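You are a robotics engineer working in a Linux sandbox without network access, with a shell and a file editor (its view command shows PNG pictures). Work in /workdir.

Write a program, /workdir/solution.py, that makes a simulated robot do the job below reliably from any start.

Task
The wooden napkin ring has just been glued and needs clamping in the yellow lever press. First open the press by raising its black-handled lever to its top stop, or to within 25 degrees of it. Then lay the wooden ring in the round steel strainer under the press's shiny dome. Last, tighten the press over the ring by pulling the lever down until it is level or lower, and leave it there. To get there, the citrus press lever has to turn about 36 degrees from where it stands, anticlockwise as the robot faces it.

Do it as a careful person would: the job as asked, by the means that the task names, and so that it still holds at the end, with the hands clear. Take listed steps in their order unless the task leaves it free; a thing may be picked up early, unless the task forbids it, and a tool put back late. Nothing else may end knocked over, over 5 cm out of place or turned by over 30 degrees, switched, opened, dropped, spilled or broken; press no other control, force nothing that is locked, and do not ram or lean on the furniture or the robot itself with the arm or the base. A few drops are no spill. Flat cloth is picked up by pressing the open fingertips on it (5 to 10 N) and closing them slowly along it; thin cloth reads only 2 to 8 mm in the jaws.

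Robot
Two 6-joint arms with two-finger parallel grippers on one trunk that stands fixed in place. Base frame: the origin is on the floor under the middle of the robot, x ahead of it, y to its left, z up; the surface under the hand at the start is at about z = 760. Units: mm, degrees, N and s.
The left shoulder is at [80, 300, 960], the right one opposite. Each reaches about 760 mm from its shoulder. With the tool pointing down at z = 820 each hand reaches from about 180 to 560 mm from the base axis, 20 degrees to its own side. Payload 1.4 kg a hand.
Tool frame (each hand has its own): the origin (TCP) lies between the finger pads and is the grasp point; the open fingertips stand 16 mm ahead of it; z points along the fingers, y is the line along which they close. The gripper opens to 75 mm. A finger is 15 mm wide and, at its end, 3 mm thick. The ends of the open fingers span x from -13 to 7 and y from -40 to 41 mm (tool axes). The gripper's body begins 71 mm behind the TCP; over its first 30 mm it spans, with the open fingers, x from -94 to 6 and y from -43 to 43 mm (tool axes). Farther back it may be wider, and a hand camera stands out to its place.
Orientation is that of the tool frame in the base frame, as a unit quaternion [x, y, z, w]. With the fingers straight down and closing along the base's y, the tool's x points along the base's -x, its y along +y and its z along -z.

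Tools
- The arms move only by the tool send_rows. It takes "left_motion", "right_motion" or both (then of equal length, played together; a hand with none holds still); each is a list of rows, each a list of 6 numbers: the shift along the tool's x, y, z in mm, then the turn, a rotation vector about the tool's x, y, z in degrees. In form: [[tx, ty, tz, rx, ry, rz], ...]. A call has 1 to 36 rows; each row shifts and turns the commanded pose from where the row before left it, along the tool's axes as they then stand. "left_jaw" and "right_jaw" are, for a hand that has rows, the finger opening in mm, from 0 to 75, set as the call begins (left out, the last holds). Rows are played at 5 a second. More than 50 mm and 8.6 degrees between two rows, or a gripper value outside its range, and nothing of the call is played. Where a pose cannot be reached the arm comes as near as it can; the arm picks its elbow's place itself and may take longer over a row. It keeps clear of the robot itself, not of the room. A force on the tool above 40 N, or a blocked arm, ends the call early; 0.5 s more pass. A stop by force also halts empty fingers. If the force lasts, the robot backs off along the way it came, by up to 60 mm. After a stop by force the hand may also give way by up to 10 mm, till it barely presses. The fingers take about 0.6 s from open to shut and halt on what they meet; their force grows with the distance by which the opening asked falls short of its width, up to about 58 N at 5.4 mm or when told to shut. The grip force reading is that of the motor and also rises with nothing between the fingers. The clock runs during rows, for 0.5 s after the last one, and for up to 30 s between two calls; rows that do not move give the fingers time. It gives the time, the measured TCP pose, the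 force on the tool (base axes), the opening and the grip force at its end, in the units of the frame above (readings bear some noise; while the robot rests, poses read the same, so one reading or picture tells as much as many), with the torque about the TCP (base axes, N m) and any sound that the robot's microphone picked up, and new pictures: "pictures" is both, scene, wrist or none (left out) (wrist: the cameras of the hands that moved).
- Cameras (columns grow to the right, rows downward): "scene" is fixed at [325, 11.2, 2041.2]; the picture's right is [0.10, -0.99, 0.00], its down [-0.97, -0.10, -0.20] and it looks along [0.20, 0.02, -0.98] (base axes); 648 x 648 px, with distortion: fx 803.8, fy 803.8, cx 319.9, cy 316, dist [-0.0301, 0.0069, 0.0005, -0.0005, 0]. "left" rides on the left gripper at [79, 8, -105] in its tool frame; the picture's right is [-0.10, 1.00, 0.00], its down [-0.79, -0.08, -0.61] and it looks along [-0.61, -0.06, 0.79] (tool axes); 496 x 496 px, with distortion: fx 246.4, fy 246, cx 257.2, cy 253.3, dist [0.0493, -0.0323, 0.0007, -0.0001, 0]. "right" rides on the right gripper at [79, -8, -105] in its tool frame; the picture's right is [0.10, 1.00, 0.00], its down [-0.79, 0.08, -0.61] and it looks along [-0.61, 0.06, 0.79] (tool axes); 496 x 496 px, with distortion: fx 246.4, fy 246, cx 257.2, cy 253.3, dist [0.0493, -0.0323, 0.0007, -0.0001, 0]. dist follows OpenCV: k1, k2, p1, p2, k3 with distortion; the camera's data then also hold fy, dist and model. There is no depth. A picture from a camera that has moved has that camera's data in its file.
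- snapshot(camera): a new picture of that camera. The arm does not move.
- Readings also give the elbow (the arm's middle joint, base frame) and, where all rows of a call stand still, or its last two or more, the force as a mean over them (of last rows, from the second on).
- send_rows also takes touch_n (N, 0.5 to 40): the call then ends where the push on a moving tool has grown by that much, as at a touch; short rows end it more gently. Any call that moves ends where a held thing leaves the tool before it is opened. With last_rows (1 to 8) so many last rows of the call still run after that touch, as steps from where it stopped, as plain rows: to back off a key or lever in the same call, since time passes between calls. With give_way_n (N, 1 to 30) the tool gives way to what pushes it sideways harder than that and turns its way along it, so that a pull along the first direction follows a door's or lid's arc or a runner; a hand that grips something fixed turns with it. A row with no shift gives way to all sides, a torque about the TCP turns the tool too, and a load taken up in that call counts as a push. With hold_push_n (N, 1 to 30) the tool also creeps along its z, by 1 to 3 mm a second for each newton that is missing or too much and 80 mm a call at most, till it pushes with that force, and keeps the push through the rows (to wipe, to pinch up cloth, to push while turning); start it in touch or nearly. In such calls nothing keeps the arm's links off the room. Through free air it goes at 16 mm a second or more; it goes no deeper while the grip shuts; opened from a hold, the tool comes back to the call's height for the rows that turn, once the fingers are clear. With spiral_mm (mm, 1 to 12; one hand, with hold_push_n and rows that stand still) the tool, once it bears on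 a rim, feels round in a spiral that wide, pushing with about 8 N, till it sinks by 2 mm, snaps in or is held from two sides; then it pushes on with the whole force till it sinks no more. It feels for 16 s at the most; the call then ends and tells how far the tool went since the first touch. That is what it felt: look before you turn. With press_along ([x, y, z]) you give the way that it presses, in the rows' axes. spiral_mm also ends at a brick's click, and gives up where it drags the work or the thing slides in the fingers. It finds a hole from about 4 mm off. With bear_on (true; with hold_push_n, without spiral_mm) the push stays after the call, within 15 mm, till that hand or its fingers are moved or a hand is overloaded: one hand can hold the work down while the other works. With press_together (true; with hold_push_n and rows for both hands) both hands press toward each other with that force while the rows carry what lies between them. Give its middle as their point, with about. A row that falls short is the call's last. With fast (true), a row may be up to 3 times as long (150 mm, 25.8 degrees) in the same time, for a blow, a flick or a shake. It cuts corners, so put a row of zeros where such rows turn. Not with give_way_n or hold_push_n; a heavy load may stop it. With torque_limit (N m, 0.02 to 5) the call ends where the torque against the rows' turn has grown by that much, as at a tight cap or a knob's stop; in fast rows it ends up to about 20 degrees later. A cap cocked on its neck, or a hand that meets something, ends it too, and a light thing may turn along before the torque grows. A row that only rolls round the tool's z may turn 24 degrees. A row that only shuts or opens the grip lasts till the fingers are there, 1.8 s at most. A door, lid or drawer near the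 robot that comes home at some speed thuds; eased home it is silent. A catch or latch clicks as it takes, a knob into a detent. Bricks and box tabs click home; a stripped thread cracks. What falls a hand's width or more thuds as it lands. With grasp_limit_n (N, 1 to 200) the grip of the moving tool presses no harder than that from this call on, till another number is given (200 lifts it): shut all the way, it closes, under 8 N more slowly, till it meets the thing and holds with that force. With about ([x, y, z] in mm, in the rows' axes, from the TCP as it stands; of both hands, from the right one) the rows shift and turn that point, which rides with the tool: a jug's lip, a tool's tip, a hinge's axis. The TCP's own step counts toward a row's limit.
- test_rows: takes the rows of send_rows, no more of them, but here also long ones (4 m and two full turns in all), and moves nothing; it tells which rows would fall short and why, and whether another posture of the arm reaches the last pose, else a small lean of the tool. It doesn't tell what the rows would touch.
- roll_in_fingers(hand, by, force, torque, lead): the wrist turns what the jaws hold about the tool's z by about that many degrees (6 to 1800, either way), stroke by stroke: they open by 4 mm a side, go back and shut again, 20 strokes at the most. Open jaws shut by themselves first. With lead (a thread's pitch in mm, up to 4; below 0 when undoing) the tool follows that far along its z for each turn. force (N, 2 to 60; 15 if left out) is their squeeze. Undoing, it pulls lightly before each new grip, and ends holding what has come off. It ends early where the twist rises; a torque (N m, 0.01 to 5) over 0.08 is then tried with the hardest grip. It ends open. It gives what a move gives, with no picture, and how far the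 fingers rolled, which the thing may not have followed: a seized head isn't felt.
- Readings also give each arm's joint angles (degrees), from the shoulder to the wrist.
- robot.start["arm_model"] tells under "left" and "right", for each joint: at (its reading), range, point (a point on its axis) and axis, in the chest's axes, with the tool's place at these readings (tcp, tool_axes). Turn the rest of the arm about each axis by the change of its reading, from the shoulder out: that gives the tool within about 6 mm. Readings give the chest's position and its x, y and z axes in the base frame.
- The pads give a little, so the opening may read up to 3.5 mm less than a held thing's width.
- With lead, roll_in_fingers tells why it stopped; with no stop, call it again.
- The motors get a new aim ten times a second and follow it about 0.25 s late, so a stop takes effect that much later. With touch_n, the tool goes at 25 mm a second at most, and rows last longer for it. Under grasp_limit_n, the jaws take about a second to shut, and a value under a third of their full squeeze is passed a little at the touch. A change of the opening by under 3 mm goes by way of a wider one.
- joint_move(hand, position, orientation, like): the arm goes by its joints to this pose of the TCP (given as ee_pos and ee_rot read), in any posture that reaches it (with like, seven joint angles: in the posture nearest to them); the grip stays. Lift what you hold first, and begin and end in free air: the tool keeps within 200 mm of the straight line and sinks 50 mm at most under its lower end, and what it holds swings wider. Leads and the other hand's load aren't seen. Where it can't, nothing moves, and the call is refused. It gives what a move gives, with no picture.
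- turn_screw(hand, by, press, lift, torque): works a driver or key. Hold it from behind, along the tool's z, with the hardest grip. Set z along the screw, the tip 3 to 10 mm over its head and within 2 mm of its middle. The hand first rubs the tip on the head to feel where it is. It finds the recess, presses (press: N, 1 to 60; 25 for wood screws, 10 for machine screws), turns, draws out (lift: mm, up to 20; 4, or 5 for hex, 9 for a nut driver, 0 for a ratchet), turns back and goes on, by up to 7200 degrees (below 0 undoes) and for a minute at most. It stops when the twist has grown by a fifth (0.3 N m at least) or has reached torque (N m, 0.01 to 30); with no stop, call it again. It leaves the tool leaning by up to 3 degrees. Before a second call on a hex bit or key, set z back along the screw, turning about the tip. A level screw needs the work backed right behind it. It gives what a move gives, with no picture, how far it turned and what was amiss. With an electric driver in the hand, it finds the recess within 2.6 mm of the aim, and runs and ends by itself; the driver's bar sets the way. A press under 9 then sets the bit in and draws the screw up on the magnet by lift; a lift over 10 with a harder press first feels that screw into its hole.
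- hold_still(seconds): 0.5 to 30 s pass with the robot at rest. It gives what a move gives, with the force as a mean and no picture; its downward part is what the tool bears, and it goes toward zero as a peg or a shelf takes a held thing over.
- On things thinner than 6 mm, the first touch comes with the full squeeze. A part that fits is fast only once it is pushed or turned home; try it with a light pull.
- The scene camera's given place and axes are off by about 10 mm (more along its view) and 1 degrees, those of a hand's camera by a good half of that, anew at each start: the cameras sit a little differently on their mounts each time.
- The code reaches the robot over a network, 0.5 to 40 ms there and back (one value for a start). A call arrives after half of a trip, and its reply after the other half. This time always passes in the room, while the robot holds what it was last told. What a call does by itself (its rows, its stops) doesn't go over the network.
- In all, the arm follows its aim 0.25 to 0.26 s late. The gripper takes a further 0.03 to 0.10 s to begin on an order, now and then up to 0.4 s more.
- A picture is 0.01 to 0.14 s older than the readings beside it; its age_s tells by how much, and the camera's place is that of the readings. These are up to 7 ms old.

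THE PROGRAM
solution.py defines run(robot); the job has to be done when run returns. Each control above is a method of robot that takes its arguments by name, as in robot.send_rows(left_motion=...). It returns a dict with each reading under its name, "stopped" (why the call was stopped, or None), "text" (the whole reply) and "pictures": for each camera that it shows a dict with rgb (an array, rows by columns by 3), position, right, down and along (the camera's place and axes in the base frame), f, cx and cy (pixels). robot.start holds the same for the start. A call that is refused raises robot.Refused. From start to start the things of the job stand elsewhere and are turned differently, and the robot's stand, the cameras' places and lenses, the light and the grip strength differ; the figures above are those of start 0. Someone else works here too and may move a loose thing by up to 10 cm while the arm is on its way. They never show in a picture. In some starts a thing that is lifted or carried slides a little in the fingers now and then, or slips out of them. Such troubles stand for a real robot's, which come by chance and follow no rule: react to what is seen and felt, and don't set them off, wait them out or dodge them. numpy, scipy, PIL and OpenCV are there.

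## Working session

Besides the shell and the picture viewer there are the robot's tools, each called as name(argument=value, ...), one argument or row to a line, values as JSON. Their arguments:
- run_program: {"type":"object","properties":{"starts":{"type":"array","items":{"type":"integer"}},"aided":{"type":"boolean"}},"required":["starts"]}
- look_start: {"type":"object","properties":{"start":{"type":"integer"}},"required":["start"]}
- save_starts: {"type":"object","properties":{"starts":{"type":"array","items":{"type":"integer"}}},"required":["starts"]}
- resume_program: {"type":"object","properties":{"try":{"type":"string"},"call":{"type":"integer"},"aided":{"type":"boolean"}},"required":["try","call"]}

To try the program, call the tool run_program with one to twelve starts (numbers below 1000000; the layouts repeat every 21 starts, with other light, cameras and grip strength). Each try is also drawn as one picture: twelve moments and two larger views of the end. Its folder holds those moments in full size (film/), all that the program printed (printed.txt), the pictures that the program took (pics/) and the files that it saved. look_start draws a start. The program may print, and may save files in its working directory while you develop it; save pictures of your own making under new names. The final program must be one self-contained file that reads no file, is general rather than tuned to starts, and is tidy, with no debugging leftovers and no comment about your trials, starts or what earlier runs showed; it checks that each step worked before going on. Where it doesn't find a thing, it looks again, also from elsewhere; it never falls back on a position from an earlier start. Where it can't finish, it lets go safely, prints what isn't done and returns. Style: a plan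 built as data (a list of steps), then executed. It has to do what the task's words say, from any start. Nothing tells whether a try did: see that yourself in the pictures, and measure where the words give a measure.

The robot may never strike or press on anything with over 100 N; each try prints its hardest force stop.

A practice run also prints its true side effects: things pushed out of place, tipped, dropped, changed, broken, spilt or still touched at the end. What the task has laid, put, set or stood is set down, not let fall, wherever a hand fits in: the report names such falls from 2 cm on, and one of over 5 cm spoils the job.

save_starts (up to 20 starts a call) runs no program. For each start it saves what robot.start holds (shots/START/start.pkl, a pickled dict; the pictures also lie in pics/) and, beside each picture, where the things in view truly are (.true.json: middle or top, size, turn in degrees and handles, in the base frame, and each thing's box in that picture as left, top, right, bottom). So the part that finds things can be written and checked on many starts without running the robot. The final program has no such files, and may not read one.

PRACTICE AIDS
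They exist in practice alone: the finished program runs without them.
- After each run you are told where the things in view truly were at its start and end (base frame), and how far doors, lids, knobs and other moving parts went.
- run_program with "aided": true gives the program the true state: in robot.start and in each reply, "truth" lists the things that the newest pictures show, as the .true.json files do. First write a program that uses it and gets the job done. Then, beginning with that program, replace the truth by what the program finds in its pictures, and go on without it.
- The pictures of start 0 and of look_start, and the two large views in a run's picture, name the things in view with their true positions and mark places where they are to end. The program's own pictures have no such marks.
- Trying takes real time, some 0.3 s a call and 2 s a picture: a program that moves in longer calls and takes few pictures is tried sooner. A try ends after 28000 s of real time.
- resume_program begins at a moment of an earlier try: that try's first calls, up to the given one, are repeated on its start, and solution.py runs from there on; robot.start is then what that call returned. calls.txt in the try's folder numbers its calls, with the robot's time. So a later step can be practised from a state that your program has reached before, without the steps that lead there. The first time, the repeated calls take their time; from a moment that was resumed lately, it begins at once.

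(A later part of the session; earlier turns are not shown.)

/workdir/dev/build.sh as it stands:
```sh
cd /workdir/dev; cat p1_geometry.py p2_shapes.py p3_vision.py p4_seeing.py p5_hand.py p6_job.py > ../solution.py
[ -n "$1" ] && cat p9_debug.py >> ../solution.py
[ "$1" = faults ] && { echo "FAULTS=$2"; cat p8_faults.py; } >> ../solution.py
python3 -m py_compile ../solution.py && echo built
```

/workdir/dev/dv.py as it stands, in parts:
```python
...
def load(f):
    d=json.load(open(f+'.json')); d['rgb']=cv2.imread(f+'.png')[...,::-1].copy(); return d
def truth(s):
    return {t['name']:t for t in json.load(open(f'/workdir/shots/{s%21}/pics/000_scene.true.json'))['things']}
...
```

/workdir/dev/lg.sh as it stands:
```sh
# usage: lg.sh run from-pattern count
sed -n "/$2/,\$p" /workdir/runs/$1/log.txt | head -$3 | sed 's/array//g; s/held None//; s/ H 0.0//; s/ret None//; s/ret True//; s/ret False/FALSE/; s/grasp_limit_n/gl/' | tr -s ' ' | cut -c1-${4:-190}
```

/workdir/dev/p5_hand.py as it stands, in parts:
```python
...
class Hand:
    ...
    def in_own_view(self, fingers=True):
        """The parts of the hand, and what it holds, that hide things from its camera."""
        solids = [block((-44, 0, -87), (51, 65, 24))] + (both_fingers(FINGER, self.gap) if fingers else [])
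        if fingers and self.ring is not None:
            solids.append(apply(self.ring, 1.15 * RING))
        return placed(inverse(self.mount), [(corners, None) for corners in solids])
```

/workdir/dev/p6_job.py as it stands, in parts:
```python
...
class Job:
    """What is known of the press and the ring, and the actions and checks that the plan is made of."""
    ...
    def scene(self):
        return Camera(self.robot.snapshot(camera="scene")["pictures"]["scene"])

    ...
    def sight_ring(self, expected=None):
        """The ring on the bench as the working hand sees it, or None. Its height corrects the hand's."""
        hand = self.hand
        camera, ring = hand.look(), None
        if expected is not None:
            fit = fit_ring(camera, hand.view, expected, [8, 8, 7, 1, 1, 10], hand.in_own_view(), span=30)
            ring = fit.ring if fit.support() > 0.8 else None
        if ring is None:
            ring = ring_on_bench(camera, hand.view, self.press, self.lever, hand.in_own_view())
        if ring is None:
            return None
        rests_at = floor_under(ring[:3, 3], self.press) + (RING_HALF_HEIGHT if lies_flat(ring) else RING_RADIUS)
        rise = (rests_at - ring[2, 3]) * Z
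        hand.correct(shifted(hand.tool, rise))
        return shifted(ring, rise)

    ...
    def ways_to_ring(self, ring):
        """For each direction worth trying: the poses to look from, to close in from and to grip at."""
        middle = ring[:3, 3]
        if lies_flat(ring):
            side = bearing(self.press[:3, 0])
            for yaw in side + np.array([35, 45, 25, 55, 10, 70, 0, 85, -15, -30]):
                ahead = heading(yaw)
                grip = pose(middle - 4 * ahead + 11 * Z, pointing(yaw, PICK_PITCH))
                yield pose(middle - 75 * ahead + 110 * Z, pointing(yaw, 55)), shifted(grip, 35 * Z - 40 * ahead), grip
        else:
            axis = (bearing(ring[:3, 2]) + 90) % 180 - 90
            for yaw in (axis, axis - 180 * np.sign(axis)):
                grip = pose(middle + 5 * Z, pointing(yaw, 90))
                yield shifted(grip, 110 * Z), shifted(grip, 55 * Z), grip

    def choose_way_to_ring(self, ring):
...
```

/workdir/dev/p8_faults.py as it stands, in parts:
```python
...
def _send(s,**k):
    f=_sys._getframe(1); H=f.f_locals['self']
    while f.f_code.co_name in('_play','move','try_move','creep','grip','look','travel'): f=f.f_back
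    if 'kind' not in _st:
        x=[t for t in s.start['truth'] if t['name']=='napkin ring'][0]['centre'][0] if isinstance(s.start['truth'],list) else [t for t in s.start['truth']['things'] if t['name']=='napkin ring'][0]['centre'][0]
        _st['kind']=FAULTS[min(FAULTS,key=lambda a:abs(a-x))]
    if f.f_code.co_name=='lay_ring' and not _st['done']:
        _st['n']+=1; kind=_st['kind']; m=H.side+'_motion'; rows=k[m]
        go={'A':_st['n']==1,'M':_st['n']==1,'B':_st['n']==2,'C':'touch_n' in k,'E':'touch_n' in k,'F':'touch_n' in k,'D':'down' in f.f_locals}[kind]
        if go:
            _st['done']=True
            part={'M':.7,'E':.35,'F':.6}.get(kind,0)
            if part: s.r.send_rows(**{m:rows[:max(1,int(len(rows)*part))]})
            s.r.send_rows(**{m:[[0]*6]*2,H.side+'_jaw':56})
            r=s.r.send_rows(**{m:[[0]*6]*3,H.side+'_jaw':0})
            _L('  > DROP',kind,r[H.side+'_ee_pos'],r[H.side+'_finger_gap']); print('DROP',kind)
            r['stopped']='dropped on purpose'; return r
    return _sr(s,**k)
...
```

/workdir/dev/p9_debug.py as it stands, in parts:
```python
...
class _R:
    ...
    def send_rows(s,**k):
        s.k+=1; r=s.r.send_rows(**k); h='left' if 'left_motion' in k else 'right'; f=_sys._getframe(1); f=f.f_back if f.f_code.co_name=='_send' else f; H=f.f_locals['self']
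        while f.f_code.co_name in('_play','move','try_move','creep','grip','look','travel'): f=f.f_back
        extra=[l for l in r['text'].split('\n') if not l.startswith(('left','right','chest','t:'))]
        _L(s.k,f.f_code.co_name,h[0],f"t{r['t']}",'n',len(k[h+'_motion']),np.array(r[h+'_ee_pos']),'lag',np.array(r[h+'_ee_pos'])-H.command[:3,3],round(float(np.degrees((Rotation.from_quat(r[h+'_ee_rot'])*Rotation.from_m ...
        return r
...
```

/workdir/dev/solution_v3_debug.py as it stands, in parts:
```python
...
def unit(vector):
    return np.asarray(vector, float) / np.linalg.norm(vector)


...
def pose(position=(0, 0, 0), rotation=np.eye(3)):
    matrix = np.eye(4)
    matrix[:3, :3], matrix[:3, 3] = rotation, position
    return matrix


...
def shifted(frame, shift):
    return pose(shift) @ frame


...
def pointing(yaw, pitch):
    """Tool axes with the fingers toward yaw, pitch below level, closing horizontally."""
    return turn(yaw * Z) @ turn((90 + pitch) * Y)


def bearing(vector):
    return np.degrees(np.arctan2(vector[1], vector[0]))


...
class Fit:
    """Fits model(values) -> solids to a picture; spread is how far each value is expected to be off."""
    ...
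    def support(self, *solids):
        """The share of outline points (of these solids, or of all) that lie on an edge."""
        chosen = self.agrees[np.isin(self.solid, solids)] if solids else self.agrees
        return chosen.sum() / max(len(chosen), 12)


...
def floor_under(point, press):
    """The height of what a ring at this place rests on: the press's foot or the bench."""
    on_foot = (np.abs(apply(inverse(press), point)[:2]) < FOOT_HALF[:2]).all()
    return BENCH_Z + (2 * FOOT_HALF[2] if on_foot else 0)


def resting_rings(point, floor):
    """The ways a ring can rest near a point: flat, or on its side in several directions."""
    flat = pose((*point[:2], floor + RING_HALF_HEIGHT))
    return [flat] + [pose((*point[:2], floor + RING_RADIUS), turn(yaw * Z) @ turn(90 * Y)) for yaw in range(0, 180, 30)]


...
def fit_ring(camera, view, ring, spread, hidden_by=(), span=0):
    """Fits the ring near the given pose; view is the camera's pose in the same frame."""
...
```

run_program(
  starts=[0,1,2,3,6,9],
  aided=true,
)

```text
start 0: the program ran to its end; ended at 194 s after 130 calls; force stops 0; side effects: none; picture: runs/016_start0/film.png
truly, at the start (base frame, mm): citrus press lever middle [597.0, 24.0, 1202.0], turned to 46.3 degrees (shut 0.0, open 100.0); napkin ring middle [489.0, -201.0, 774.0], turned 70.0 degrees; shop towel middle [457.0, 273.0, 769.0], its own corners [[499.0, 294.0, 761.0], [517.0, 375.0, 762.0], [345.0, 301.0, 748.0], [394.0, 182.0, 762.0]], 60% lying open; gray battery pack middle [550.0, 500.0, 789.0], turned -95.0 degrees; citrus press middle [557.0, 50.0, 952.0], turned 0.0 degrees; hose clamp middle [657.0, -177.0, 766.0], turned 90.0 degrees; press cup middle [557.0, 44.0, 1001.0], slid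 to 51.0 (shut 0.0, open 110.0); fan rotor middle [720.0, -370.0, 935.0], turned to 0.0 degrees (shut 0.0, open 360.0); axial fan middle [720.0, -380.0, 930.0], turned -180.0 degrees; teal battery pack middle [540.0, 650.0, 789.0], turned -95.0 degrees; axial fan dial middle [720.0, -380.0, 1109.0], turned to 0.0 degrees (shut 0.0, open 90.0)
truly, at the end (base frame, mm): citrus press lever middle [597.0, -5.0, 1116.0], turned to 87.4 degrees (shut 0.0, open 100.0); napkin ring middle [556.0, 9.0, 920.0], turned -119.0 degrees; press strainer top [557.0, 15.0, 906.0], turned 0.0 degrees; shop towel middle [457.0, 273.0, 769.0], its own corners [[499.0, 294.0, 761.0], [517.0, 375.0, 762.0], [345.0, 301.0, 748.0], [394.0, 182.0, 762.0]], 60% lying open; gray battery pack middle [550.0, 500.0, 789.0], turned -95.0 degrees
truly, parts that move: citrus press lever turns from 0 (shut) to 100 (open) degrees: 46.3 at the start, 1.1 to 87.4 on the way, 87.4 at the end; press cup slides from 0 (shut) to 110 (open) mm: 51 at the start, 1.2 to 96.2 on the way, 96.1 at the end; fan rotor turns from 0 (shut) to 360 (open) degrees: 0 at the start, 0 to 0 on the way, 0 at the end; axial fan dial turns from 0 (shut) to 90 (open) degrees: 0 at the start, 0 to 0 on the way, 0 at the end
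done: move the hands out of the way
done: find the press
done: raise the lever to its top stop
done: pick up the ring
DROP B
trouble with 'lay the ring in the strainer': the right hand was stopped: dropped on purpose
not yet: lay the ring in the strainer
done: pick up the ring
done: lay the ring in the strainer
done: pull the lever down to level or lower
done: move the hands clear

start 1: the program ran to its end; ended at 189 s after 129 calls; force stops 0; side effects: none; picture: runs/016_start1/film.png
truly, at the start (base frame, mm): citrus press lever middle [540.0, -106.0, 1202.0], turned to 46.3 degrees (shut 0.0, open 100.0); napkin ring middle [466.0, -259.0, 774.0], turned 35.0 degrees; press strainer top [500.0, -115.0, 906.0], turned 0.0 degrees; shop towel middle [457.0, 223.0, 769.0], its own corners [[499.0, 244.0, 761.0], [517.0, 325.0, 762.0], [345.0, 251.0, 748.0], [394.0, 132.0, 762.0]], 60% lying open; hose clamp middle [600.0, -307.0, 766.0], turned 90.0 degrees; gray battery pack middle [550.0, 450.0, 789.0], turned -95.0 degrees; citrus press middle [500.0, -80.0, 952.0], turned 0.0 degrees; press cup middle [500.0, -86.0, 1001.0], slid to 51.0 (shut 0.0, open 110.0); teal battery pack middle [540.0, 600.0, 789.0], turned -95.0 degrees; fan rotor middle [720.0, -420.0, 935.0], turned to 0.0 degrees (shut 0.0, open 360.0); axial fan middle [720.0, -430.0, 930.0], turned -180.0 degrees; axial fan dial middle [720.0, -430.0, 1109.0], turned to 0.0 degrees (shut 0.0, open 90.0)
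truly, at the end (base frame, mm): citrus press lever middle [540.0, -135.0, 1116.0], turned to 87.4 degrees (shut 0.0, open 100.0); napkin ring middle [495.0, -128.0, 920.0], turned 128.0 degrees; press strainer top [500.0, -115.0, 906.0], turned 0.0 degrees; gray battery pack middle [550.0, 450.0, 789.0], turned -95.0 degrees; shop towel middle [457.0, 223.0, 769.0], its own corners [[499.0, 244.0, 761.0], [517.0, 325.0, 762.0], [345.0, 251.0, 748.0], [394.0, 132.0, 762.0]], 60% lying open; teal battery pack middle [540.0, 600.0, 789.0], turned -95.0 degrees; press cup middle [500.0, -86.0, 956.0], slid to 96.1 (shut 0.0, open 110.0); hose clamp middle [600.0, -307.0, 766.0], turned 90.0 degrees
truly, parts that move: citrus press lever turns from 0 (shut) to 100 (open) degrees: 46.3 at the start, -0 to 87.5 on the way, 87.4 at the end; press cup slides from 0 (shut) to 110 (open) mm: 51 at the start, -0 to 96.2 on the way, 96.1 at the end; fan rotor turns from 0 (shut) to 360 (open) degrees: 0 at the start, 0 to 0 on the way, 0 at the end; axial fan dial turns from 0 (shut) to 90 (open) degrees: 0 at the start, 0 to 0 on the way, 0 at the end
done: move the hands out of the way
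done: find the press
done: raise the lever to its top stop
done: pick up the ring
DROP C
trouble with 'lay the ring in the strainer': the hand was stopped on the way into the strainer: dropped on purpose
not yet: lay the ring in the strainer
done: pick up the ring
done: lay the ring in the strainer
done: pull the lever down to level or lower
done: move the hands clear

start 2: the program ran to its end; ended at 171 s after 110 calls; force stops 0; side effects: napkin ring was let fall 3 cm into its place; picture: runs/016_start2/film.png
truly, at the start (base frame, mm): citrus press lever middle [622.0, -26.0, 1202.0], turned to 46.3 degrees (shut 0.0, open 100.0); napkin ring middle [527.0, -280.0, 774.0], turned -149.0 degrees; press strainer top [582.0, -35.0, 906.0], turned 0.0 degrees; shop towel middle [507.0, 223.0, 769.0], its own corners [[549.0, 244.0, 761.0], [567.0, 325.0, 762.0], [395.0, 251.0, 748.0], [444.0, 132.0, 762.0]], 60% lying open; gray battery pack middle [600.0, 450.0, 789.0], turned -95.0 degrees; hose clamp middle [682.0, -227.0, 766.0], turned 90.0 degrees; citrus press middle [582.0, 0.0, 952.0], turned 0.0 degrees; press cup middle [582.0, -6.0, 1001.0], slid to 51.0 (shut 0.0, open 110.0); teal battery pack middle [590.0, 600.0, 789.0], turned -95.0 degrees; fan rotor middle [770.0, -420.0, 935.0], turned to 0.0 degrees (shut 0.0, open 360.0); axial fan middle [770.0, -430.0, 930.0], turned -180.0 degrees
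truly, at the end (base frame, mm): citrus press lever middle [622.0, -55.0, 1116.0], turned to 87.4 degrees (shut 0.0, open 100.0); napkin ring middle [583.0, -53.0, 920.0], turned -141.0 degrees; press strainer top [582.0, -35.0, 906.0], turned 0.0 degrees; shop towel middle [507.0, 223.0, 769.0], its own corners [[549.0, 244.0, 761.0], [567.0, 325.0, 762.0], [395.0, 251.0, 748.0], [444.0, 132.0, 762.0]], 60% lying open
truly, parts that move: citrus press lever turns from 0 (shut) to 100 (open) degrees: 46.3 at the start, -0 to 87.4 on the way, 87.4 at the end; press cup slides from 0 (shut) to 110 (open) mm: 51 at the start, -0 to 96.2 on the way, 96.1 at the end; fan rotor turns from 0 (shut) to 360 (open) degrees: 0 at the start, 0 to 0 on the way, 0 at the end; axial fan dial turns from 0 (shut) to 90 (open) degrees: 0 at the start, 0 to 0 on the way, 0 at the end
done: move the hands out of the way
done: find the press
done: raise the lever to its top stop
trouble with 'pick up the ring': the ring is not where it was seen
not yet: pick up the ring
done: pick up the ring
DROP D
done: lay the ring in the strainer
done: pull the lever down to level or lower
done: move the hands clear

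start 3: the program ran to its end; ended at 131 s after 98 calls; force stops 0; side effects: napkin ring n0 was dropped, not set down; picture: runs/016_start3/film.png
truly, at the start (base frame, mm): citrus press lever middle [590.0, -22.0, 1202.0], turned to 46.3 degrees (shut 0.0, open 100.0); napkin ring middle [481.0, -202.0, 774.0], turned -160.0 degrees; press strainer top [550.0, -31.0, 906.0], turned 0.0 degrees; shop towel middle [507.0, 273.0, 769.0], its own corners [[549.0, 294.0, 761.0], [567.0, 375.0, 762.0], [395.0, 301.0, 748.0], [444.0, 182.0, 762.0]], 60% lying open; hose clamp middle [650.0, -223.0, 766.0], turned 90.0 degrees; gray battery pack middle [600.0, 500.0, 789.0], turned -95.0 degrees; citrus press middle [550.0, 4.0, 952.0], turned 0.0 degrees; press cup middle [550.0, -2.0, 1001.0], slid to 51.0 (shut 0.0, open 110.0); fan rotor middle [770.0, -370.0, 935.0], turned to 0.0 degrees (shut 0.0, open 360.0); axial fan middle [770.0, -380.0, 930.0], turned -180.0 degrees; teal battery pack middle [590.0, 650.0, 789.0], turned -95.0 degrees
truly, at the end (base frame, mm): citrus press lever middle [590.0, 69.0, 1249.0], turned to 0.0 degrees (shut 0.0, open 100.0); napkin ring middle [627.0, -172.0, 780.0], turned -180.0 degrees; press strainer top [550.0, -31.0, 906.0], turned 0.0 degrees; shop towel middle [507.0, 273.0, 769.0], its own corners [[549.0, 294.0, 761.0], [567.0, 375.0, 762.0], [395.0, 301.0, 748.0], [444.0, 182.0, 762.0]], 60% lying open; gray battery pack middle [600.0, 500.0, 789.0], turned -95.0 degrees
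truly, parts that move: citrus press lever turns from 0 (shut) to 100 (open) degrees: 46.3 at the start, -0 to 46.3 on the way, 0 at the end; press cup slides from 0 (shut) to 110 (open) mm: 51 at the start, -0 to 51 on the way, 0 at the end; fan rotor turns from 0 (shut) to 360 (open) degrees: 0 at the start, 0 to 0 on the way, 0 at the end; axial fan dial turns from 0 (shut) to 90 (open) degrees: 0 at the start, 0 to 0 on the way, 0 at the end
done: move the hands out of the way
done: find the press
done: raise the lever to its top stop
done: pick up the ring
DROP E
trouble with 'lay the ring in the strainer': the hand was stopped on the way into the strainer: dropped on purpose
not yet: lay the ring in the strainer
trouble with 'pick up the ring': no hand can get at the ring
not yet: pick up the ring
trouble with 'pick up the ring': no hand can get at the ring
not yet: pick up the ring
trouble with 'pick up the ring': no hand can get at the ring
not yet: pick up the ring
trouble with 'pick up the ring': no hand can get at the ring
not yet: pick up the ring
trouble with 'pick up the ring': no hand can get at the ring
not yet: pick up the ring
trouble with 'pick up the ring': no hand can get at the ring
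not yet: pick up the ring
not done: pick up the ring; lay the ring in the strainer; pull the lever down to level or lower; move the hands clear

start 6: the program ran to its end; ended at 193 s after 126 calls; force stops 0; side effects: none; picture: runs/016_start6/film.png
truly, at the start (base frame, mm): citrus press lever middle [572.0, 124.0, 1202.0], turned to 46.3 degrees (shut 0.0, open 100.0); napkin ring middle [393.0, -90.0, 774.0], turned 32.0 degrees; press strainer top [532.0, 115.0, 906.0], turned 0.0 degrees; shop towel middle [457.0, 373.0, 769.0], its own corners [[499.0, 394.0, 761.0], [517.0, 475.0, 762.0], [345.0, 401.0, 748.0], [394.0, 282.0, 762.0]], 60% lying open; citrus press middle [532.0, 150.0, 952.0], turned 0.0 degrees; press cup middle [532.0, 144.0, 1001.0], slid to 51.0 (shut 0.0, open 110.0); axial fan middle [720.0, -280.0, 930.0], turned -180.0 degrees; fan rotor middle [720.0, -270.0, 935.0], turned to 0.0 degrees (shut 0.0, open 360.0); hose clamp middle [632.0, -77.0, 766.0], turned 90.0 degrees; gray battery pack middle [550.0, 600.0, 789.0], turned -95.0 degrees; axial fan dial middle [720.0, -280.0, 1109.0], turned to 0.0 degrees (shut 0.0, open 90.0)
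truly, at the end (base frame, mm): citrus press lever middle [572.0, 95.0, 1116.0], turned to 87.3 degrees (shut 0.0, open 100.0); napkin ring middle [526.0, 102.0, 920.0], turned 83.0 degrees; press strainer top [532.0, 115.0, 906.0], turned 0.0 degrees; shop towel middle [457.0, 373.0, 769.0], its own corners [[499.0, 394.0, 761.0], [517.0, 475.0, 762.0], [345.0, 401.0, 748.0], [394.0, 282.0, 762.0]], 60% lying open; press cup middle [532.0, 144.0, 956.0], slid to 96.1 (shut 0.0, open 110.0); citrus press middle [532.0, 150.0, 952.0], turned 0.0 degrees; gray battery pack middle [550.0, 600.0, 789.0], turned -95.0 degrees
truly, parts that move: citrus press lever turns from 0 (shut) to 100 (open) degrees: 46.3 at the start, -0 to 87.4 on the way, 87.3 at the end; press cup slides from 0 (shut) to 110 (open) mm: 51 at the start, -0 to 96.2 on the way, 96.1 at the end; fan rotor turns from 0 (shut) to 360 (open) degrees: 0 at the start, 0 to 0 on the way, 0 at the end; axial fan dial turns from 0 (shut) to 90 (open) degrees: 0 at the start, 0 to 0 on the way, 0 at the end
done: move the hands out of the way
done: find the press
done: raise the lever to its top stop
done: pick up the ring
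DROP M
trouble with 'lay the ring in the strainer': the right hand was stopped: dropped on purpose
not yet: lay the ring in the strainer
done: pick up the ring
done: lay the ring in the strainer
done: pull the lever down to level or lower
done: move the hands clear

start 9: the program ran to its end; ended at 192 s after 136 calls; force stops 0; side effects: none; picture: runs/016_start9/film.png
truly, at the start (base frame, mm): citrus press lever middle [547.0, 74.0, 1202.0], turned to 46.3 degrees (shut 0.0, open 100.0); napkin ring middle [342.0, -59.0, 774.0], turned 82.0 degrees; press strainer top [507.0, 65.0, 906.0], turned 0.0 degrees; shop towel middle [407.0, 323.0, 769.0], its own corners [[449.0, 344.0, 761.0], [467.0, 425.0, 762.0], [295.0, 351.0, 748.0], [344.0, 232.0, 762.0]], 60% lying open; citrus press middle [507.0, 100.0, 952.0], turned 0.0 degrees; press cup middle [507.0, 94.0, 1001.0], slid to 51.0 (shut 0.0, open 110.0); axial fan middle [670.0, -330.0, 930.0], turned -180.0 degrees; gray battery pack middle [500.0, 550.0, 789.0], turned -95.0 degrees; hose clamp middle [607.0, -127.0, 766.0], turned 90.0 degrees; axial fan dial middle [670.0, -330.0, 1109.0], turned to 0.0 degrees (shut 0.0, open 90.0); teal battery pack middle [490.0, 700.0, 789.0], turned -95.0 degrees
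truly, at the end (base frame, mm): citrus press lever middle [547.0, 45.0, 1116.0], turned to 87.4 degrees (shut 0.0, open 100.0); napkin ring middle [505.0, 58.0, 920.0], turned -166.0 degrees; shop towel middle [407.0, 323.0, 769.0], its own corners [[449.0, 344.0, 761.0], [467.0, 425.0, 762.0], [295.0, 351.0, 748.0], [344.0, 232.0, 762.0]], 60% lying open; gray battery pack middle [500.0, 550.0, 789.0], turned -95.0 degrees; press cup middle [507.0, 94.0, 956.0], slid to 96.1 (shut 0.0, open 110.0); citrus press middle [507.0, 100.0, 952.0], turned 0.0 degrees; axial fan dial middle [670.0, -330.0, 1109.0], turned to 0.0 degrees (shut 0.0, open 90.0); fan rotor middle [670.0, -320.0, 935.0], turned to 0.0 degrees (shut 0.0, open 360.0); axial fan middle [670.0, -330.0, 930.0], turned -180.0 degrees; teal battery pack middle [490.0, 700.0, 789.0], turned -95.0 degrees
truly, parts that move: citrus press lever turns from 0 (shut) to 100 (open) degrees: 46.3 at the start, -0 to 87.4 on the way, 87.4 at the end; press cup slides from 0 (shut) to 110 (open) mm: 51 at the start, -0 to 96.2 on the way, 96.1 at the end; axial fan dial turns from 0 (shut) to 90 (open) degrees: 0 at the start, 0 to 0 on the way, 0 at the end; fan rotor turns from 0 (shut) to 360 (open) degrees: 0 at the start, 0 to 0 on the way, 0 at the end
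done: move the hands out of the way
done: find the press
done: raise the lever to its top stop
done: pick up the ring
DROP F
trouble with 'lay the ring in the strainer': the hand was stopped on the way into the strainer: dropped on purpose
not yet: lay the ring in the strainer
done: pick up the ring
done: lay the ring in the strainer
done: pull the lever down to level or lower
done: move the hands clear
```

```bash
cd /workdir/dev; grep -h "sight_ring.*sup\|DROP" ../runs/016_start[01269]/log.txt | sed 's/array//g; s/held None//; s/H 0.0//' | tr -s ' ' | cut -c1-170; bash lg.sh 016_start2 "pick_ring" 14 170; cd ../runs; ls 016_start3/pics/*scene.png | tail -1; python3 - <<'EOF'
import cv2,glob,numpy as np
a=cv2.imread(sorted(glob.glob('016_start3/pics/*scene.png'))[-1])[150:450,280:580]
ims=[cv2.resize(a,(496,496),interpolation=cv2.INTER_CUBIC)]+[cv2.imread(f'016_start2/fit{n:02d}.jpg') for n in (5,6)]
cv2.imwrite('/workdir/m.png',np.hstack(ims))
EOF
```

```text
 > 5 sight_ring right sup 1.0 n 1 off [ 8.3 -3. 1.4] skew [ 0. -0.2 0.9] lever 84.0 ret (([ -68.4, -255.1, 14. ]), ([ 0., -0., 1.])) 
 > 6 sight_ring right sup 1.0 n 1 off [ 8.3 -3. 1.2] skew [ 0. -0.2 0.9] lever 84.0 ret (([ -67.7, -253.1, 14. ]), ([0., 0., 1.])) 
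 > DROP B [482.6, -109.1, 993.2] 0.7
 > 11 sight_ring right sup 1.0 n 1 off [-3.7 -2.3 1. ] skew [-0.3 -0. 0.8] lever 84.4 ret (([ -96.1, -214.2, 14. ]), ([ 0., -0., 1.])) 
 > 12 sight_ring right sup 1.0 n 1 off [-3.7 -2.3 0.5] skew [-0.3 -0. 0.8] lever 84.4 ret (([ -94.5, -215.1, 14. ]), ([ 0., -0., 1.])) 
 > 4 sight_ring right sup 1.0 n 1 off [-24.5 10. 2.8] skew [-0.7 -0.8 1.1] lever 85.0 ret (([ -38.9, -173.6, 14. ]), ([-0., -0., 1.])) 
 > 5 sight_ring right sup 0.89 n 1 off [-24.5 10. 4.7] skew [-0.7 -0.8 1.1] lever 85.0 ret (([ -35.1, -173.2, 14. ]), ([0., 0., 1.])) 
 > DROP C [453.6, -200.4, 964.5] 0.7
 > 11 sight_ring right sup 1.0 n 1 off [-15.7 9.3 2.7] skew [-0.5 -0.9 1.5] lever 84.8 ret (([ -1. , -228.8, 14. ]), ([-0., -0., 1.])) 
 > 12 sight_ring right sup 0.99 n 1 off [-15.7 9.3 4.4] skew [-0.5 -0.9 1.5] lever 84.8 ret (([ 2.1, -230.1, 14. ]), ([0., 0., 1.])) 
 > 5 sight_ring right sup 0.79 n 29 off [-14. 5.2 -5.9] skew [ 1.2 2.3 -5.4] lever 84.6 ret None 
 > 7 sight_ring right sup 0.83 n 1 off [-13. 3.8 4.9] skew [ 1.2 2.3 -5.5] lever 84.6 ret (([ -43.1, -291.4, 14. ]), ([0., 0., 1.])) 
 > 8 sight_ring right sup 0.9 n 1 off [-13. 3.8 -1. ] skew [ 1.2 2.3 -5.5] lever 84.6 ret (([ -47.8, -289.1, 14. ]), ([-0., 0., 1.])) 
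 > DROP D [566.4, -53.3, 974.1] 0.0
 > 5 sight_ring right sup 1.0 n 1 off [-16.8 4.8 6.2] skew [ 1. -2.2 1.7] lever 85.4 ret (([-139.9, -243.5, 14. ]), ([-0., -0., 1.])) 
 > 6 sight_ring right sup 0.95 n 1 off [-16.8 4.8 9.5] skew [ 1. -2.2 1.7] lever 85.4 ret (([-137.6, -239. , 14. ]), ([0., 0., 1.])) 
 > DROP M [461.6, -14.9, 890.8] 0.0
 > 9 sight_ring right sup 0.98 n 1 off [-13.3 1.9 5.7] skew [ 0.6 -2.3 1.4] lever 85.5 ret (([ -78.4, -176.3, 14. ]), ([-0., -0., 1.])) 
 > 10 sight_ring right sup 0.9 n 1 off [-13.3 1.9 9.1] skew [ 0.6 -2.3 1.4] lever 85.5 ret (([ -74.9, -173.1, 14. ]), ([0., 0., 1.])) 
 > 5 sight_ring right sup 1.0 n 1 off [-0.9 0.1 -0.4] skew [-1.7 -0.9 0.5] lever 85.8 ret (([-162.5, -158.6, 14. ]), ([-0., -0., 1.])) 
 > 6 sight_ring right sup 0.94 n 1 off [-0.9 0.1 2.5] skew [-1.7 -0.9 0.5] lever 85.8 ret (([-161.5, -155.4, 14. ]), ([-0., 0., 1.])) 
 > DROP F [477.7, 15.5, 965.8] 0.6
 > 12 sight_ring right sup 1.0 n 1 off [-0. -1.8 5.9] skew [-1.9 -0.7 0.3] lever 86.1 ret (([ -41.6, -303. , 14. ]), ([ 0., -0., 1.])) 
 > 13 sight_ring right sup 0.94 n 1 off [-0. -1.8 7.4] skew [-1.9 -0.7 0.3] lever 86.1 ret (([ -37.1, -300.7, 14. ]), ([0., 0., 1.])) 
33 pick_ring r t59.9 n 13 [ 459.4 -315.1 888.9] lag [-5.4 0.3 -2.1] 0.3 F [-4.7 1.4 0.4] gap 75.1 el 111.9 {'right_jaw': 75.0} 
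34 sight_ring r t60.6 n 1 [ 459.4 -315.6 888.9] lag [-5.4 -0.2 -2.1] 0.4 F [-3.8 0.9 -1.3] gap 75.1 el 111.9 
 > 5 sight_ring right sup 0.79 n 29 off [-14. 5.2 -5.9] skew [ 1.2 2.3 -5.4] lever 84.6 
36 back_off r t62.1 n 3 [ 459.5 -315.6 889. ] lag [-5.3 -0.2 -2. ] 0.3 F [-3.7 0.9 0.1] gap 75.1 el 111.9 {'gl': 25, 'right_jaw': 75.0} 
37 back_off r t64.5 n 9 [ 416.1 -344.8 960.1] lag [-1.5 0.2 -6.9] 1.0 F [ 0.1 1.2 -2.2] gap 75.1 el 106.9 
38 back_off r t66.4 n 7 [ 266.9 -425.5 1028.2] lag [ 2.9 -0.3 2.3] 1.1 F [ 1.5 -1.6 2.3] gap 75.1 el 123.0 {'right_jaw': 75.0} 
40 find_ring r t68.8 n 1 [ 251.8 -420.9 1022.2] lag [ 1.8 -0.9 2.2] 0.8 F [ 0.2 -1.6 2.8] gap 75.1 el 124.7 {'right_jaw': 75.0} 
42 survey r t72.7 n 14 [ 376.9 -50.7 1141.7] lag [-1.5 1. 1.7] 0.7 F [-4.4 -6.2 -7.9] gap 75.1 el 60.4 
43 sight_press r t73.4 n 1 [ 377.2 -50.1 1141.8] lag [-1.2 1.6 1.8] 0.8 F [-2.3 -2.9 -3.9] gap 75.1 el 60.0 
 > 6 sight_press right sup 0.83 n 2 off [-13. 3.8 -5.9] skew [ 1.2 2.3 -5.5] lever 84.6 
45 pick_ring r t77.1 n 13 [ 461.5 -313. 891.7] lag [-3.7 1.2 0.7] 0.5 F [-3.6 0.4 0.1] gap 75.1 el 111.1 {'right_jaw': 75.0} 
46 sight_ring r t77.8 n 1 [ 461.5 -313.2 891.7] lag [-3.7 1. 0.7] 0.5 F [-3.8 1.1 0.2] gap 75.1 el 111.0 
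 > 7 sight_ring right sup 0.83 n 1 off [-13. 3.8 4.9] skew [ 1.2 2.3 -5.5] lever 84.6 ret (([ -43.1, -291.4, 14. ]), ([0., 0., 1.])) 
48 pick_ring r t79.2 n 3 [ 503.9 -306.8 821.1] lag [2. 0.9 6. ] 0.8 F [-0.6 0.6 3.3] gap 75.1 el 121.7 {'right_jaw': 75.0} 
016_start3/pics/110_scene.png
```

View /workdir/m.png

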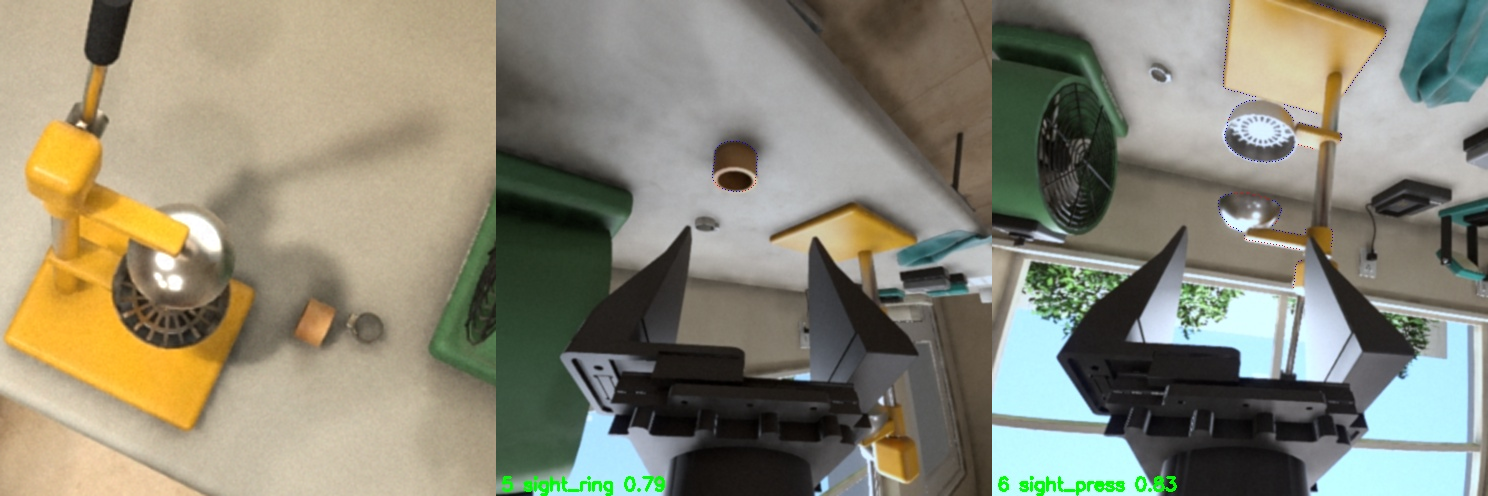

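```bash
cd /workdir/dev && python3 - <<'EOF'
def rep(a,b):
    global s
    assert s.count(a)==1,(s.count(a),a)
    s=s.replace(a,b)
s=open('p6_job.py').read()
rep('''            fit = fit_ring(camera, hand.view, expected, [8, 8, 7, 1, 1, 10], hand.in_own_view(), span=30)
            ring = fit.ring if fit.support() > 0.8 else None
''','''            sight = unit((expected - hand.view)[:3, 3])
            fit = max((fit_ring(camera, hand.view, shifted(expected, depth * sight), [8, 8, 7, 1, 1, 10],
                                hand.in_own_view(), span=30) for depth in (0, -12, 12)), key=Fit.support)
            ring = fit.ring if fit.support() > 0.7 else None
''')
rep('''            for yaw in (axis, axis - 180 * np.sign(axis)):
                grip = pose(middle + 5 * Z, pointing(yaw, 90))
                yield shifted(grip, 110 * Z), shifted(grip, 55 * Z), grip
''','''            for pitch, yaw, askew in itertools.product((90, 75, 62), (axis, axis - 180 * np.sign(axis)), (0, 12, -12)):
                grip = pose(middle + 5 * Z, pointing(yaw + askew, pitch))
                yield grip @ pose(-110 * Z), grip @ pose(-55 * Z), grip
''')
open('p6_job.py','w').write(s)
EOF
cat > t16.py <<'EOF'
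for f in ('p1_geometry','p2_shapes','p3_vision','p4_seeing','p5_hand','p6_job','dv'): exec(open(f+'.py').read())
class R: pass
print(truth(0)['axial fan'],truth(0)['hose clamp'])
for s in (12,4,9):
    r=R(); r.start=pickle.load(open(f'../shots/{s}/start.pkl','rb')); T=truth(s)
    j=Job(r); j.press=pose((*T['citrus press']['centre'][:2],760)); j.lever=85.3
    print(s,j.press[:2,3],'rows: x rel. press; columns: y rel. press from -20 by -30; flat yaw | on side (count of 6 directions)')
    for dx in range(120,-211,-30):
        a=b=''
        for dy in range(-20,-381,-40):
            p=j.press[:3,3]+(dx,dy,0); rings=resting_rings(p,floor_under(p,j.press))
            try: h,w=j.choose_way_to_ring(rings[0]); a+=f'{h.side[0]}{round(bearing(w[2][:3,2])):<4d}'
            except Trouble: a+=' .   '
            n=0
            for g in rings[1:]:
                try: j.choose_way_to_ring(g); n+=1
                except Trouble: pass
            b+=f'{n} '
        print(f'{dx:5d}',a,'|',b)
EOF
timeout 550 python3 t16.py
```

```text
(no output)
```

```bash
cd /workdir/dev; nproc; grep -n "askew\|depth \* sight" p6_job.py | cut -c1-140; sed -i 's/for s in (12,4,9):/for s in (int(sys.argv[1]),):/; s/range(120,-211,-30)/range(80,-201,-40)/; s/range(-20,-381,-40)/range(-60,-361,-50)/; s/for g in rings\[1:\]:/for g in rings[1::3]:/' t16.py; export OMP_NUM_THREADS=1 OPENBLAS_NUM_THREADS=1; for s in 12 9; do timeout 280 python3 -u t16.py $s > /tmp/map$s.txt 2>&1 & done; wait; cat /tmp/map12.txt; tail -n +2 /tmp/map9.txt
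```

```text
2
95:                            np.zeros(6), spread, np.r_[depth * sight, roll * sight], span=50 if fits else 25))
146:            fit = max((fit_ring(camera, hand.view, shifted(expected, depth * sight), [8, 8, 7, 1, 1, 10],
310:            for pitch, yaw, askew in itertools.product((90, 75, 62), (axis, axis - 180 * np.sign(axis)), (0, 12, -12)):
311:                grip = pose(middle + 5 * Z, pointing(yaw + askew, pitch))
{'name': 'axial fan', 'centre': [720.0, -380.0, 930.0], 'size': [300.0, 180.0, 340.0], 'yaw': -180.0, 'tilt': 0, 'foot_top_z': [760.0, 1100.0], 'box': [525, 114, 656, 333]} {'name': 'hose clamp', 'centre': [657.0, -177.0, 766.0], 'size': [38.0, 32.0, 12.0], 'yaw': 90.0, 'tilt': 0, 'foot_top_z': [760.0, 772.0], 'box': [445, 269, 469, 289]}
12 [595. -50.] rows: x rel. press; columns: y rel. press from -20 by -30; flat yaw | on side (count of 6 directions)
   80  .    .   r45  r35  r35  r35  r35   | 0 0 0 0 0 0 0 
   40  .    .   r45  r35  r35  r35  r35   | 0 0 1 1 1 1 1 
    0  .    .   r45  r35  r35  r35  r35   | 0 0 1 1 1 1 2 
  -40  .    .   r45  r35  r35  r35  r35   | 0 0 2 2 2 2 2 
  -80 r35  r45  r35  r35  r35  r35  r35   | 0 0 2 2 2 2 2 
 -120 r10  r35  r35  r35  r35  r35  r35   | 1 2 2 2 2 2 2 
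 -160 r35  r35  r35  r35  r35  r35  r35   | 2 2 2 2 2 2 2 
 -200 r35  r35  r35  r35  r35  r35  r35   | 2 2 2 2 2 2 2 
9 [507. 100.] rows: x rel. press; columns: y rel. press from -20 by -30; flat yaw | on side (count of 6 directions)
   80  .    .   r45  r35  r35  r35  r35   | 0 0 1 2 2 2 1 
   40  .    .   r45  r35  r35  r35  r35   | 0 0 2 2 2 2 2 
    0  .    .   r45  r35  r35  r35  r35   | 0 0 2 2 2 2 2 
  -40  .    .   r45  r35  r35  r35  r35   | 0 0 2 2 2 2 2 
  -80 r35  r45  r35  r35  r35  r35  r35   | 0 0 2 2 2 2 2 
 -120 r10  r35  r35  r35  r35  r35  r35   | 1 2 2 2 2 2 2 
 -160 r35  r35  r35  r35  r35  r35  r35   | 2 2 2 2 2 2 2 
 -200 r35  r35  r35  r45  r55  r55  r45   | 2 2 2 2 2 2 2 
```

```bash
cd /workdir/dev && python3 - <<'EOF'
s=open('p8_faults.py').read()
s=s.replace("go={'A':_st['n']==1,","go={'P':_st['n']==1,'S':_st['n']==1,'A':_st['n']==1,")
s=s.replace("            s.r.send_rows(**{m:[[0]*6]*2,H.side+'_jaw':56})","""            if kind=='P': s.r.send_rows(**{m:[[0,0,0,0,7.8,0]]*9+[[0,0,10,0,0,0]]*2})
            if kind=='S': s.r.send_rows(**{m:[[0,0,0,0,0,8.5]]*10})
            s.r.send_rows(**{m:[[0]*6]*2,H.side+'_jaw':62})
            if kind in 'PS': s.r.send_rows(**{m:[[0,0,-20,0,0,0]]*4})""")
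open('p8_faults.py','w').write(s)
EOF
bash build.sh faults "{342:'P',392:'P',489:'S',527:'S',569:'S'}"
```

```text
built
```

run_program(
  starts=[9,18,0,2],
  aided=true,
)

```text
start 9: the program ran to its end; ended at 165 s after 116 calls; force stops 0; side effects: none; picture: runs/017_start9/film.png
truly, at the start (base frame, mm): citrus press lever middle [547.0, 74.0, 1202.0], turned to 46.3 degrees (shut 0.0, open 100.0); napkin ring middle [342.0, -59.0, 774.0], turned 82.0 degrees; press strainer top [507.0, 65.0, 906.0], turned 0.0 degrees; shop towel middle [407.0, 323.0, 769.0], its own corners [[449.0, 344.0, 761.0], [467.0, 425.0, 762.0], [295.0, 351.0, 748.0], [344.0, 232.0, 762.0]], 60% lying open; citrus press middle [507.0, 100.0, 952.0], turned 0.0 degrees; press cup middle [507.0, 94.0, 1001.0], slid to 51.0 (shut 0.0, open 110.0); axial fan middle [670.0, -330.0, 930.0], turned -180.0 degrees; gray battery pack middle [500.0, 550.0, 789.0], turned -95.0 degrees; hose clamp middle [607.0, -127.0, 766.0], turned 90.0 degrees; axial fan dial middle [670.0, -330.0, 1109.0], turned to 0.0 degrees (shut 0.0, open 90.0); teal battery pack middle [490.0, 700.0, 789.0], turned -95.0 degrees
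truly, at the end (base frame, mm): citrus press lever middle [556.0, 53.0, 1088.0], turned to 100.0 degrees (shut 0.0, open 100.0); napkin ring middle [381.0, -51.0, 780.0], turned 126.0 degrees; press strainer top [516.0, 68.0, 906.0], turned 2.0 degrees; shop towel middle [407.0, 323.0, 769.0], its own corners [[449.0, 344.0, 761.0], [467.0, 425.0, 762.0], [295.0, 351.0, 748.0], [344.0, 232.0, 762.0]], 60% lying open; gray battery pack middle [500.0, 550.0, 789.0], turned -95.0 degrees; press cup middle [514.0, 97.0, 942.0], slid to 110.0 (shut 0.0, open 110.0); citrus press middle [514.0, 103.0, 952.0], turned 2.0 degrees; axial fan dial middle [670.0, -330.0, 1109.0], turned to 0.0 degrees (shut 0.0, open 90.0); fan rotor middle [670.0, -320.0, 935.0], turned to 0.0 degrees (shut 0.0, open 360.0); axial fan middle [670.0, -330.0, 930.0], turned -180.0 degrees; teal battery pack middle [490.0, 700.0, 789.0], turned -95.0 degrees
truly, parts that move: citrus press lever turns from 0 (shut) to 100 (open) degrees: 46.3 at the start, -0 to 100 on the way, 100 at the end; press cup slides from 0 (shut) to 110 (open) mm: 51 at the start, -0 to 110 on the way, 110 at the end; axial fan dial turns from 0 (shut) to 90 (open) degrees: 0 at the start, 0 to 0 on the way, 0 at the end; fan rotor turns from 0 (shut) to 360 (open) degrees: 0 at the start, 0 to 0 on the way, 0 at the end
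done: move the hands out of the way
done: find the press
done: raise the lever to its top stop
done: pick up the ring
DROP P
trouble with 'lay the ring in the strainer': the right hand was stopped: dropped on purpose
not yet: lay the ring in the strainer
trouble with 'pick up the ring': the hand was stopped at the ring: stopped in row 5 (right hand): the arm was blocked (forearm on something outside); the commanded pose is now the measured one
not yet: pick up the ring
done: pick up the ring
trouble with 'lay the ring in the strainer': there is no way into the strainer
not yet: lay the ring in the strainer
done: pick up the ring
trouble with 'lay the ring in the strainer': there is no way into the strainer
not yet: lay the ring in the strainer
done: pick up the ring
trouble with 'lay the ring in the strainer': there is no way into the strainer
not yet: lay the ring in the strainer
done: pick up the ring
trouble with 'lay the ring in the strainer': there is no way into the strainer
not yet: lay the ring in the strainer
done: pick up the ring
trouble with 'lay the ring in the strainer': there is no way into the strainer
not yet: lay the ring in the strainer
not done: lay the ring in the strainer; pull the lever down to level or lower; move the hands clear

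start 18: the program ran to its end; ended at 183 s after 121 calls; force stops 0; side effects: none; picture: runs/017_start18/film.png
truly, at the start (base frame, mm): citrus press lever middle [499.0, -76.0, 1202.0], turned to 46.3 degrees (shut 0.0, open 100.0); napkin ring middle [392.0, -287.0, 774.0], turned -172.0 degrees; shop towel middle [457.0, 173.0, 769.0], its own corners [[499.0, 194.0, 761.0], [517.0, 275.0, 762.0], [345.0, 201.0, 748.0], [394.0, 82.0, 762.0]], 60% lying open; hose clamp middle [559.0, -277.0, 766.0], turned 90.0 degrees; gray battery pack middle [550.0, 400.0, 789.0], turned -95.0 degrees; citrus press middle [459.0, -50.0, 952.0], turned 0.0 degrees; press cup middle [459.0, -56.0, 1001.0], slid to 51.0 (shut 0.0, open 110.0); teal battery pack middle [540.0, 550.0, 789.0], turned -95.0 degrees; fan rotor middle [720.0, -470.0, 935.0], turned to 0.0 degrees (shut 0.0, open 360.0); axial fan middle [720.0, -480.0, 930.0], turned -180.0 degrees; axial fan dial middle [720.0, -480.0, 1109.0], turned to 0.0 degrees (shut 0.0, open 90.0)
truly, at the end (base frame, mm): citrus press lever middle [499.0, -105.0, 1116.0], turned to 87.4 degrees (shut 0.0, open 100.0); napkin ring middle [459.0, -101.0, 920.0], turned -97.0 degrees; press strainer top [459.0, -85.0, 906.0], turned 0.0 degrees; gray battery pack middle [550.0, 400.0, 789.0], turned -95.0 degrees; teal battery pack middle [540.0, 550.0, 789.0], turned -95.0 degrees; shop towel middle [457.0, 173.0, 769.0], its own corners [[499.0, 194.0, 761.0], [517.0, 275.0, 762.0], [345.0, 201.0, 748.0], [394.0, 82.0, 762.0]], 60% lying open; press cup middle [459.0, -56.0, 956.0], slid to 96.1 (shut 0.0, open 110.0); hose clamp middle [559.0, -277.0, 766.0], turned 90.0 degrees
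truly, parts that move: citrus press lever turns from 0 (shut) to 100 (open) degrees: 46.3 at the start, -0 to 87.5 on the way, 87.4 at the end; press cup slides from 0 (shut) to 110 (open) mm: 51 at the start, -0 to 96.2 on the way, 96.1 at the end; fan rotor turns from 0 (shut) to 360 (open) degrees: 0 at the start, 0 to 0 on the way, 0 at the end; axial fan dial turns from 0 (shut) to 90 (open) degrees: 0 at the start, 0 to 0 on the way, 0 at the end
done: move the hands out of the way
done: find the press
done: raise the lever to its top stop
done: pick up the ring
DROP P
trouble with 'lay the ring in the strainer': the right hand was stopped: dropped on purpose
not yet: lay the ring in the strainer
done: pick up the ring
done: lay the ring in the strainer
done: pull the lever down to level or lower
done: move the hands clear

start 0: the program ran to its end; ended at 191 s after 128 calls; force stops 0; side effects: none; picture: runs/017_start0/film.png
truly, at the start (base frame, mm): citrus press lever middle [597.0, 24.0, 1202.0], turned to 46.3 degrees (shut 0.0, open 100.0); napkin ring middle [489.0, -201.0, 774.0], turned 70.0 degrees; shop towel middle [457.0, 273.0, 769.0], its own corners [[499.0, 294.0, 761.0], [517.0, 375.0, 762.0], [345.0, 301.0, 748.0], [394.0, 182.0, 762.0]], 60% lying open; gray battery pack middle [550.0, 500.0, 789.0], turned -95.0 degrees; citrus press middle [557.0, 50.0, 952.0], turned 0.0 degrees; hose clamp middle [657.0, -177.0, 766.0], turned 90.0 degrees; press cup middle [557.0, 44.0, 1001.0], slid to 51.0 (shut 0.0, open 110.0); fan rotor middle [720.0, -370.0, 935.0], turned to 0.0 degrees (shut 0.0, open 360.0); axial fan middle [720.0, -380.0, 930.0], turned -180.0 degrees; teal battery pack middle [540.0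, 650.0, 789.0], turned -95.0 degrees; axial fan dial middle [720.0, -380.0, 1109.0], turned to 0.0 degrees (shut 0.0, open 90.0)
truly, at the end (base frame, mm): citrus press lever middle [597.0, -5.0, 1116.0], turned to 87.4 degrees (shut 0.0, open 100.0); napkin ring middle [556.0, 5.0, 920.0], turned 22.0 degrees; press strainer top [557.0, 15.0, 906.0], turned 0.0 degrees; shop towel middle [457.0, 273.0, 769.0], its own corners [[499.0, 294.0, 761.0], [517.0, 375.0, 762.0], [345.0, 301.0, 748.0], [394.0, 182.0, 762.0]], 60% lying open; gray battery pack middle [550.0, 500.0, 789.0], turned -95.0 degrees
truly, parts that move: citrus press lever turns from 0 (shut) to 100 (open) degrees: 46.3 at the start, 0.7 to 87.4 on the way, 87.4 at the end; press cup slides from 0 (shut) to 110 (open) mm: 51 at the start, 0.8 to 96.2 on the way, 96.1 at the end; fan rotor turns from 0 (shut) to 360 (open) degrees: 0 at the start, 0 to 0 on the way, 0 at the end; axial fan dial turns from 0 (shut) to 90 (open) degrees: 0 at the start, 0 to 0 on the way, 0 at the end
done: move the hands out of the way
done: find the press
done: raise the lever to its top stop
done: pick up the ring
DROP S
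trouble with 'lay the ring in the strainer': the right hand was stopped: dropped on purpose
not yet: lay the ring in the strainer
done: pick up the ring
done: lay the ring in the strainer
done: pull the lever down to level or lower
done: move the hands clear

start 2: the program ran to its end; ended at 125 s after 91 calls; force stops 0; side effects: napkin ring was let fall 4 cm into its place; picture: runs/017_start2/film.png
truly, at the start (base frame, mm): citrus press lever middle [622.0, -26.0, 1202.0], turned to 46.3 degrees (shut 0.0, open 100.0); napkin ring middle [527.0, -280.0, 774.0], turned -149.0 degrees; press strainer top [582.0, -35.0, 906.0], turned 0.0 degrees; shop towel middle [507.0, 223.0, 769.0], its own corners [[549.0, 244.0, 761.0], [567.0, 325.0, 762.0], [395.0, 251.0, 748.0], [444.0, 132.0, 762.0]], 60% lying open; gray battery pack middle [600.0, 450.0, 789.0], turned -95.0 degrees; hose clamp middle [682.0, -227.0, 766.0], turned 90.0 degrees; citrus press middle [582.0, 0.0, 952.0], turned 0.0 degrees; press cup middle [582.0, -6.0, 1001.0], slid to 51.0 (shut 0.0, open 110.0); teal battery pack middle [590.0, 600.0, 789.0], turned -95.0 degrees; fan rotor middle [770.0, -420.0, 935.0], turned to 0.0 degrees (shut 0.0, open 360.0); axial fan middle [770.0, -430.0, 930.0], turned -180.0 degrees
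truly, at the end (base frame, mm): citrus press lever middle [622.0, 65.0, 1249.0], turned to 0.0 degrees (shut 0.0, open 100.0); napkin ring middle [542.0, -146.0, 780.0], turned -75.0 degrees; press strainer top [582.0, -35.0, 906.0], turned 0.0 degrees; shop towel middle [507.0, 223.0, 769.0], its own corners [[549.0, 244.0, 761.0], [567.0, 325.0, 762.0], [395.0, 251.0, 748.0], [444.0, 132.0, 762.0]], 60% lying open
truly, parts that move: citrus press lever turns from 0 (shut) to 100 (open) degrees: 46.3 at the start, -0 to 46.3 on the way, 0 at the end; press cup slides from 0 (shut) to 110 (open) mm: 51 at the start, -0 to 51 on the way, 0 at the end; fan rotor turns from 0 (shut) to 360 (open) degrees: 0 at the start, 0 to 0 on the way, 0 at the end; axial fan dial turns from 0 (shut) to 90 (open) degrees: 0 at the start, 0 to 0 on the way, 0 at the end
done: move the hands out of the way
done: find the press
done: raise the lever to its top stop
done: pick up the ring
DROP S
trouble with 'lay the ring in the strainer': the right hand was stopped: dropped on purpose
not yet: lay the ring in the strainer
trouble with 'pick up the ring': no hand can get at the ring
not yet: pick up the ring
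trouble with 'pick up the ring': no hand can get at the ring
not yet: pick up the ring
trouble with 'pick up the ring': no hand can get at the ring
not yet: pick up the ring
trouble with 'pick up the ring': no hand can get at the ring
not yet: pick up the ring
trouble with 'pick up the ring': no hand can get at the ring
not yet: pick up the ring
trouble with 'pick up the ring': no hand can get at the ring
not yet: pick up the ring
not done: pick up the ring; lay the ring in the strainer; pull the lever down to level or lower; move the hands clear
```

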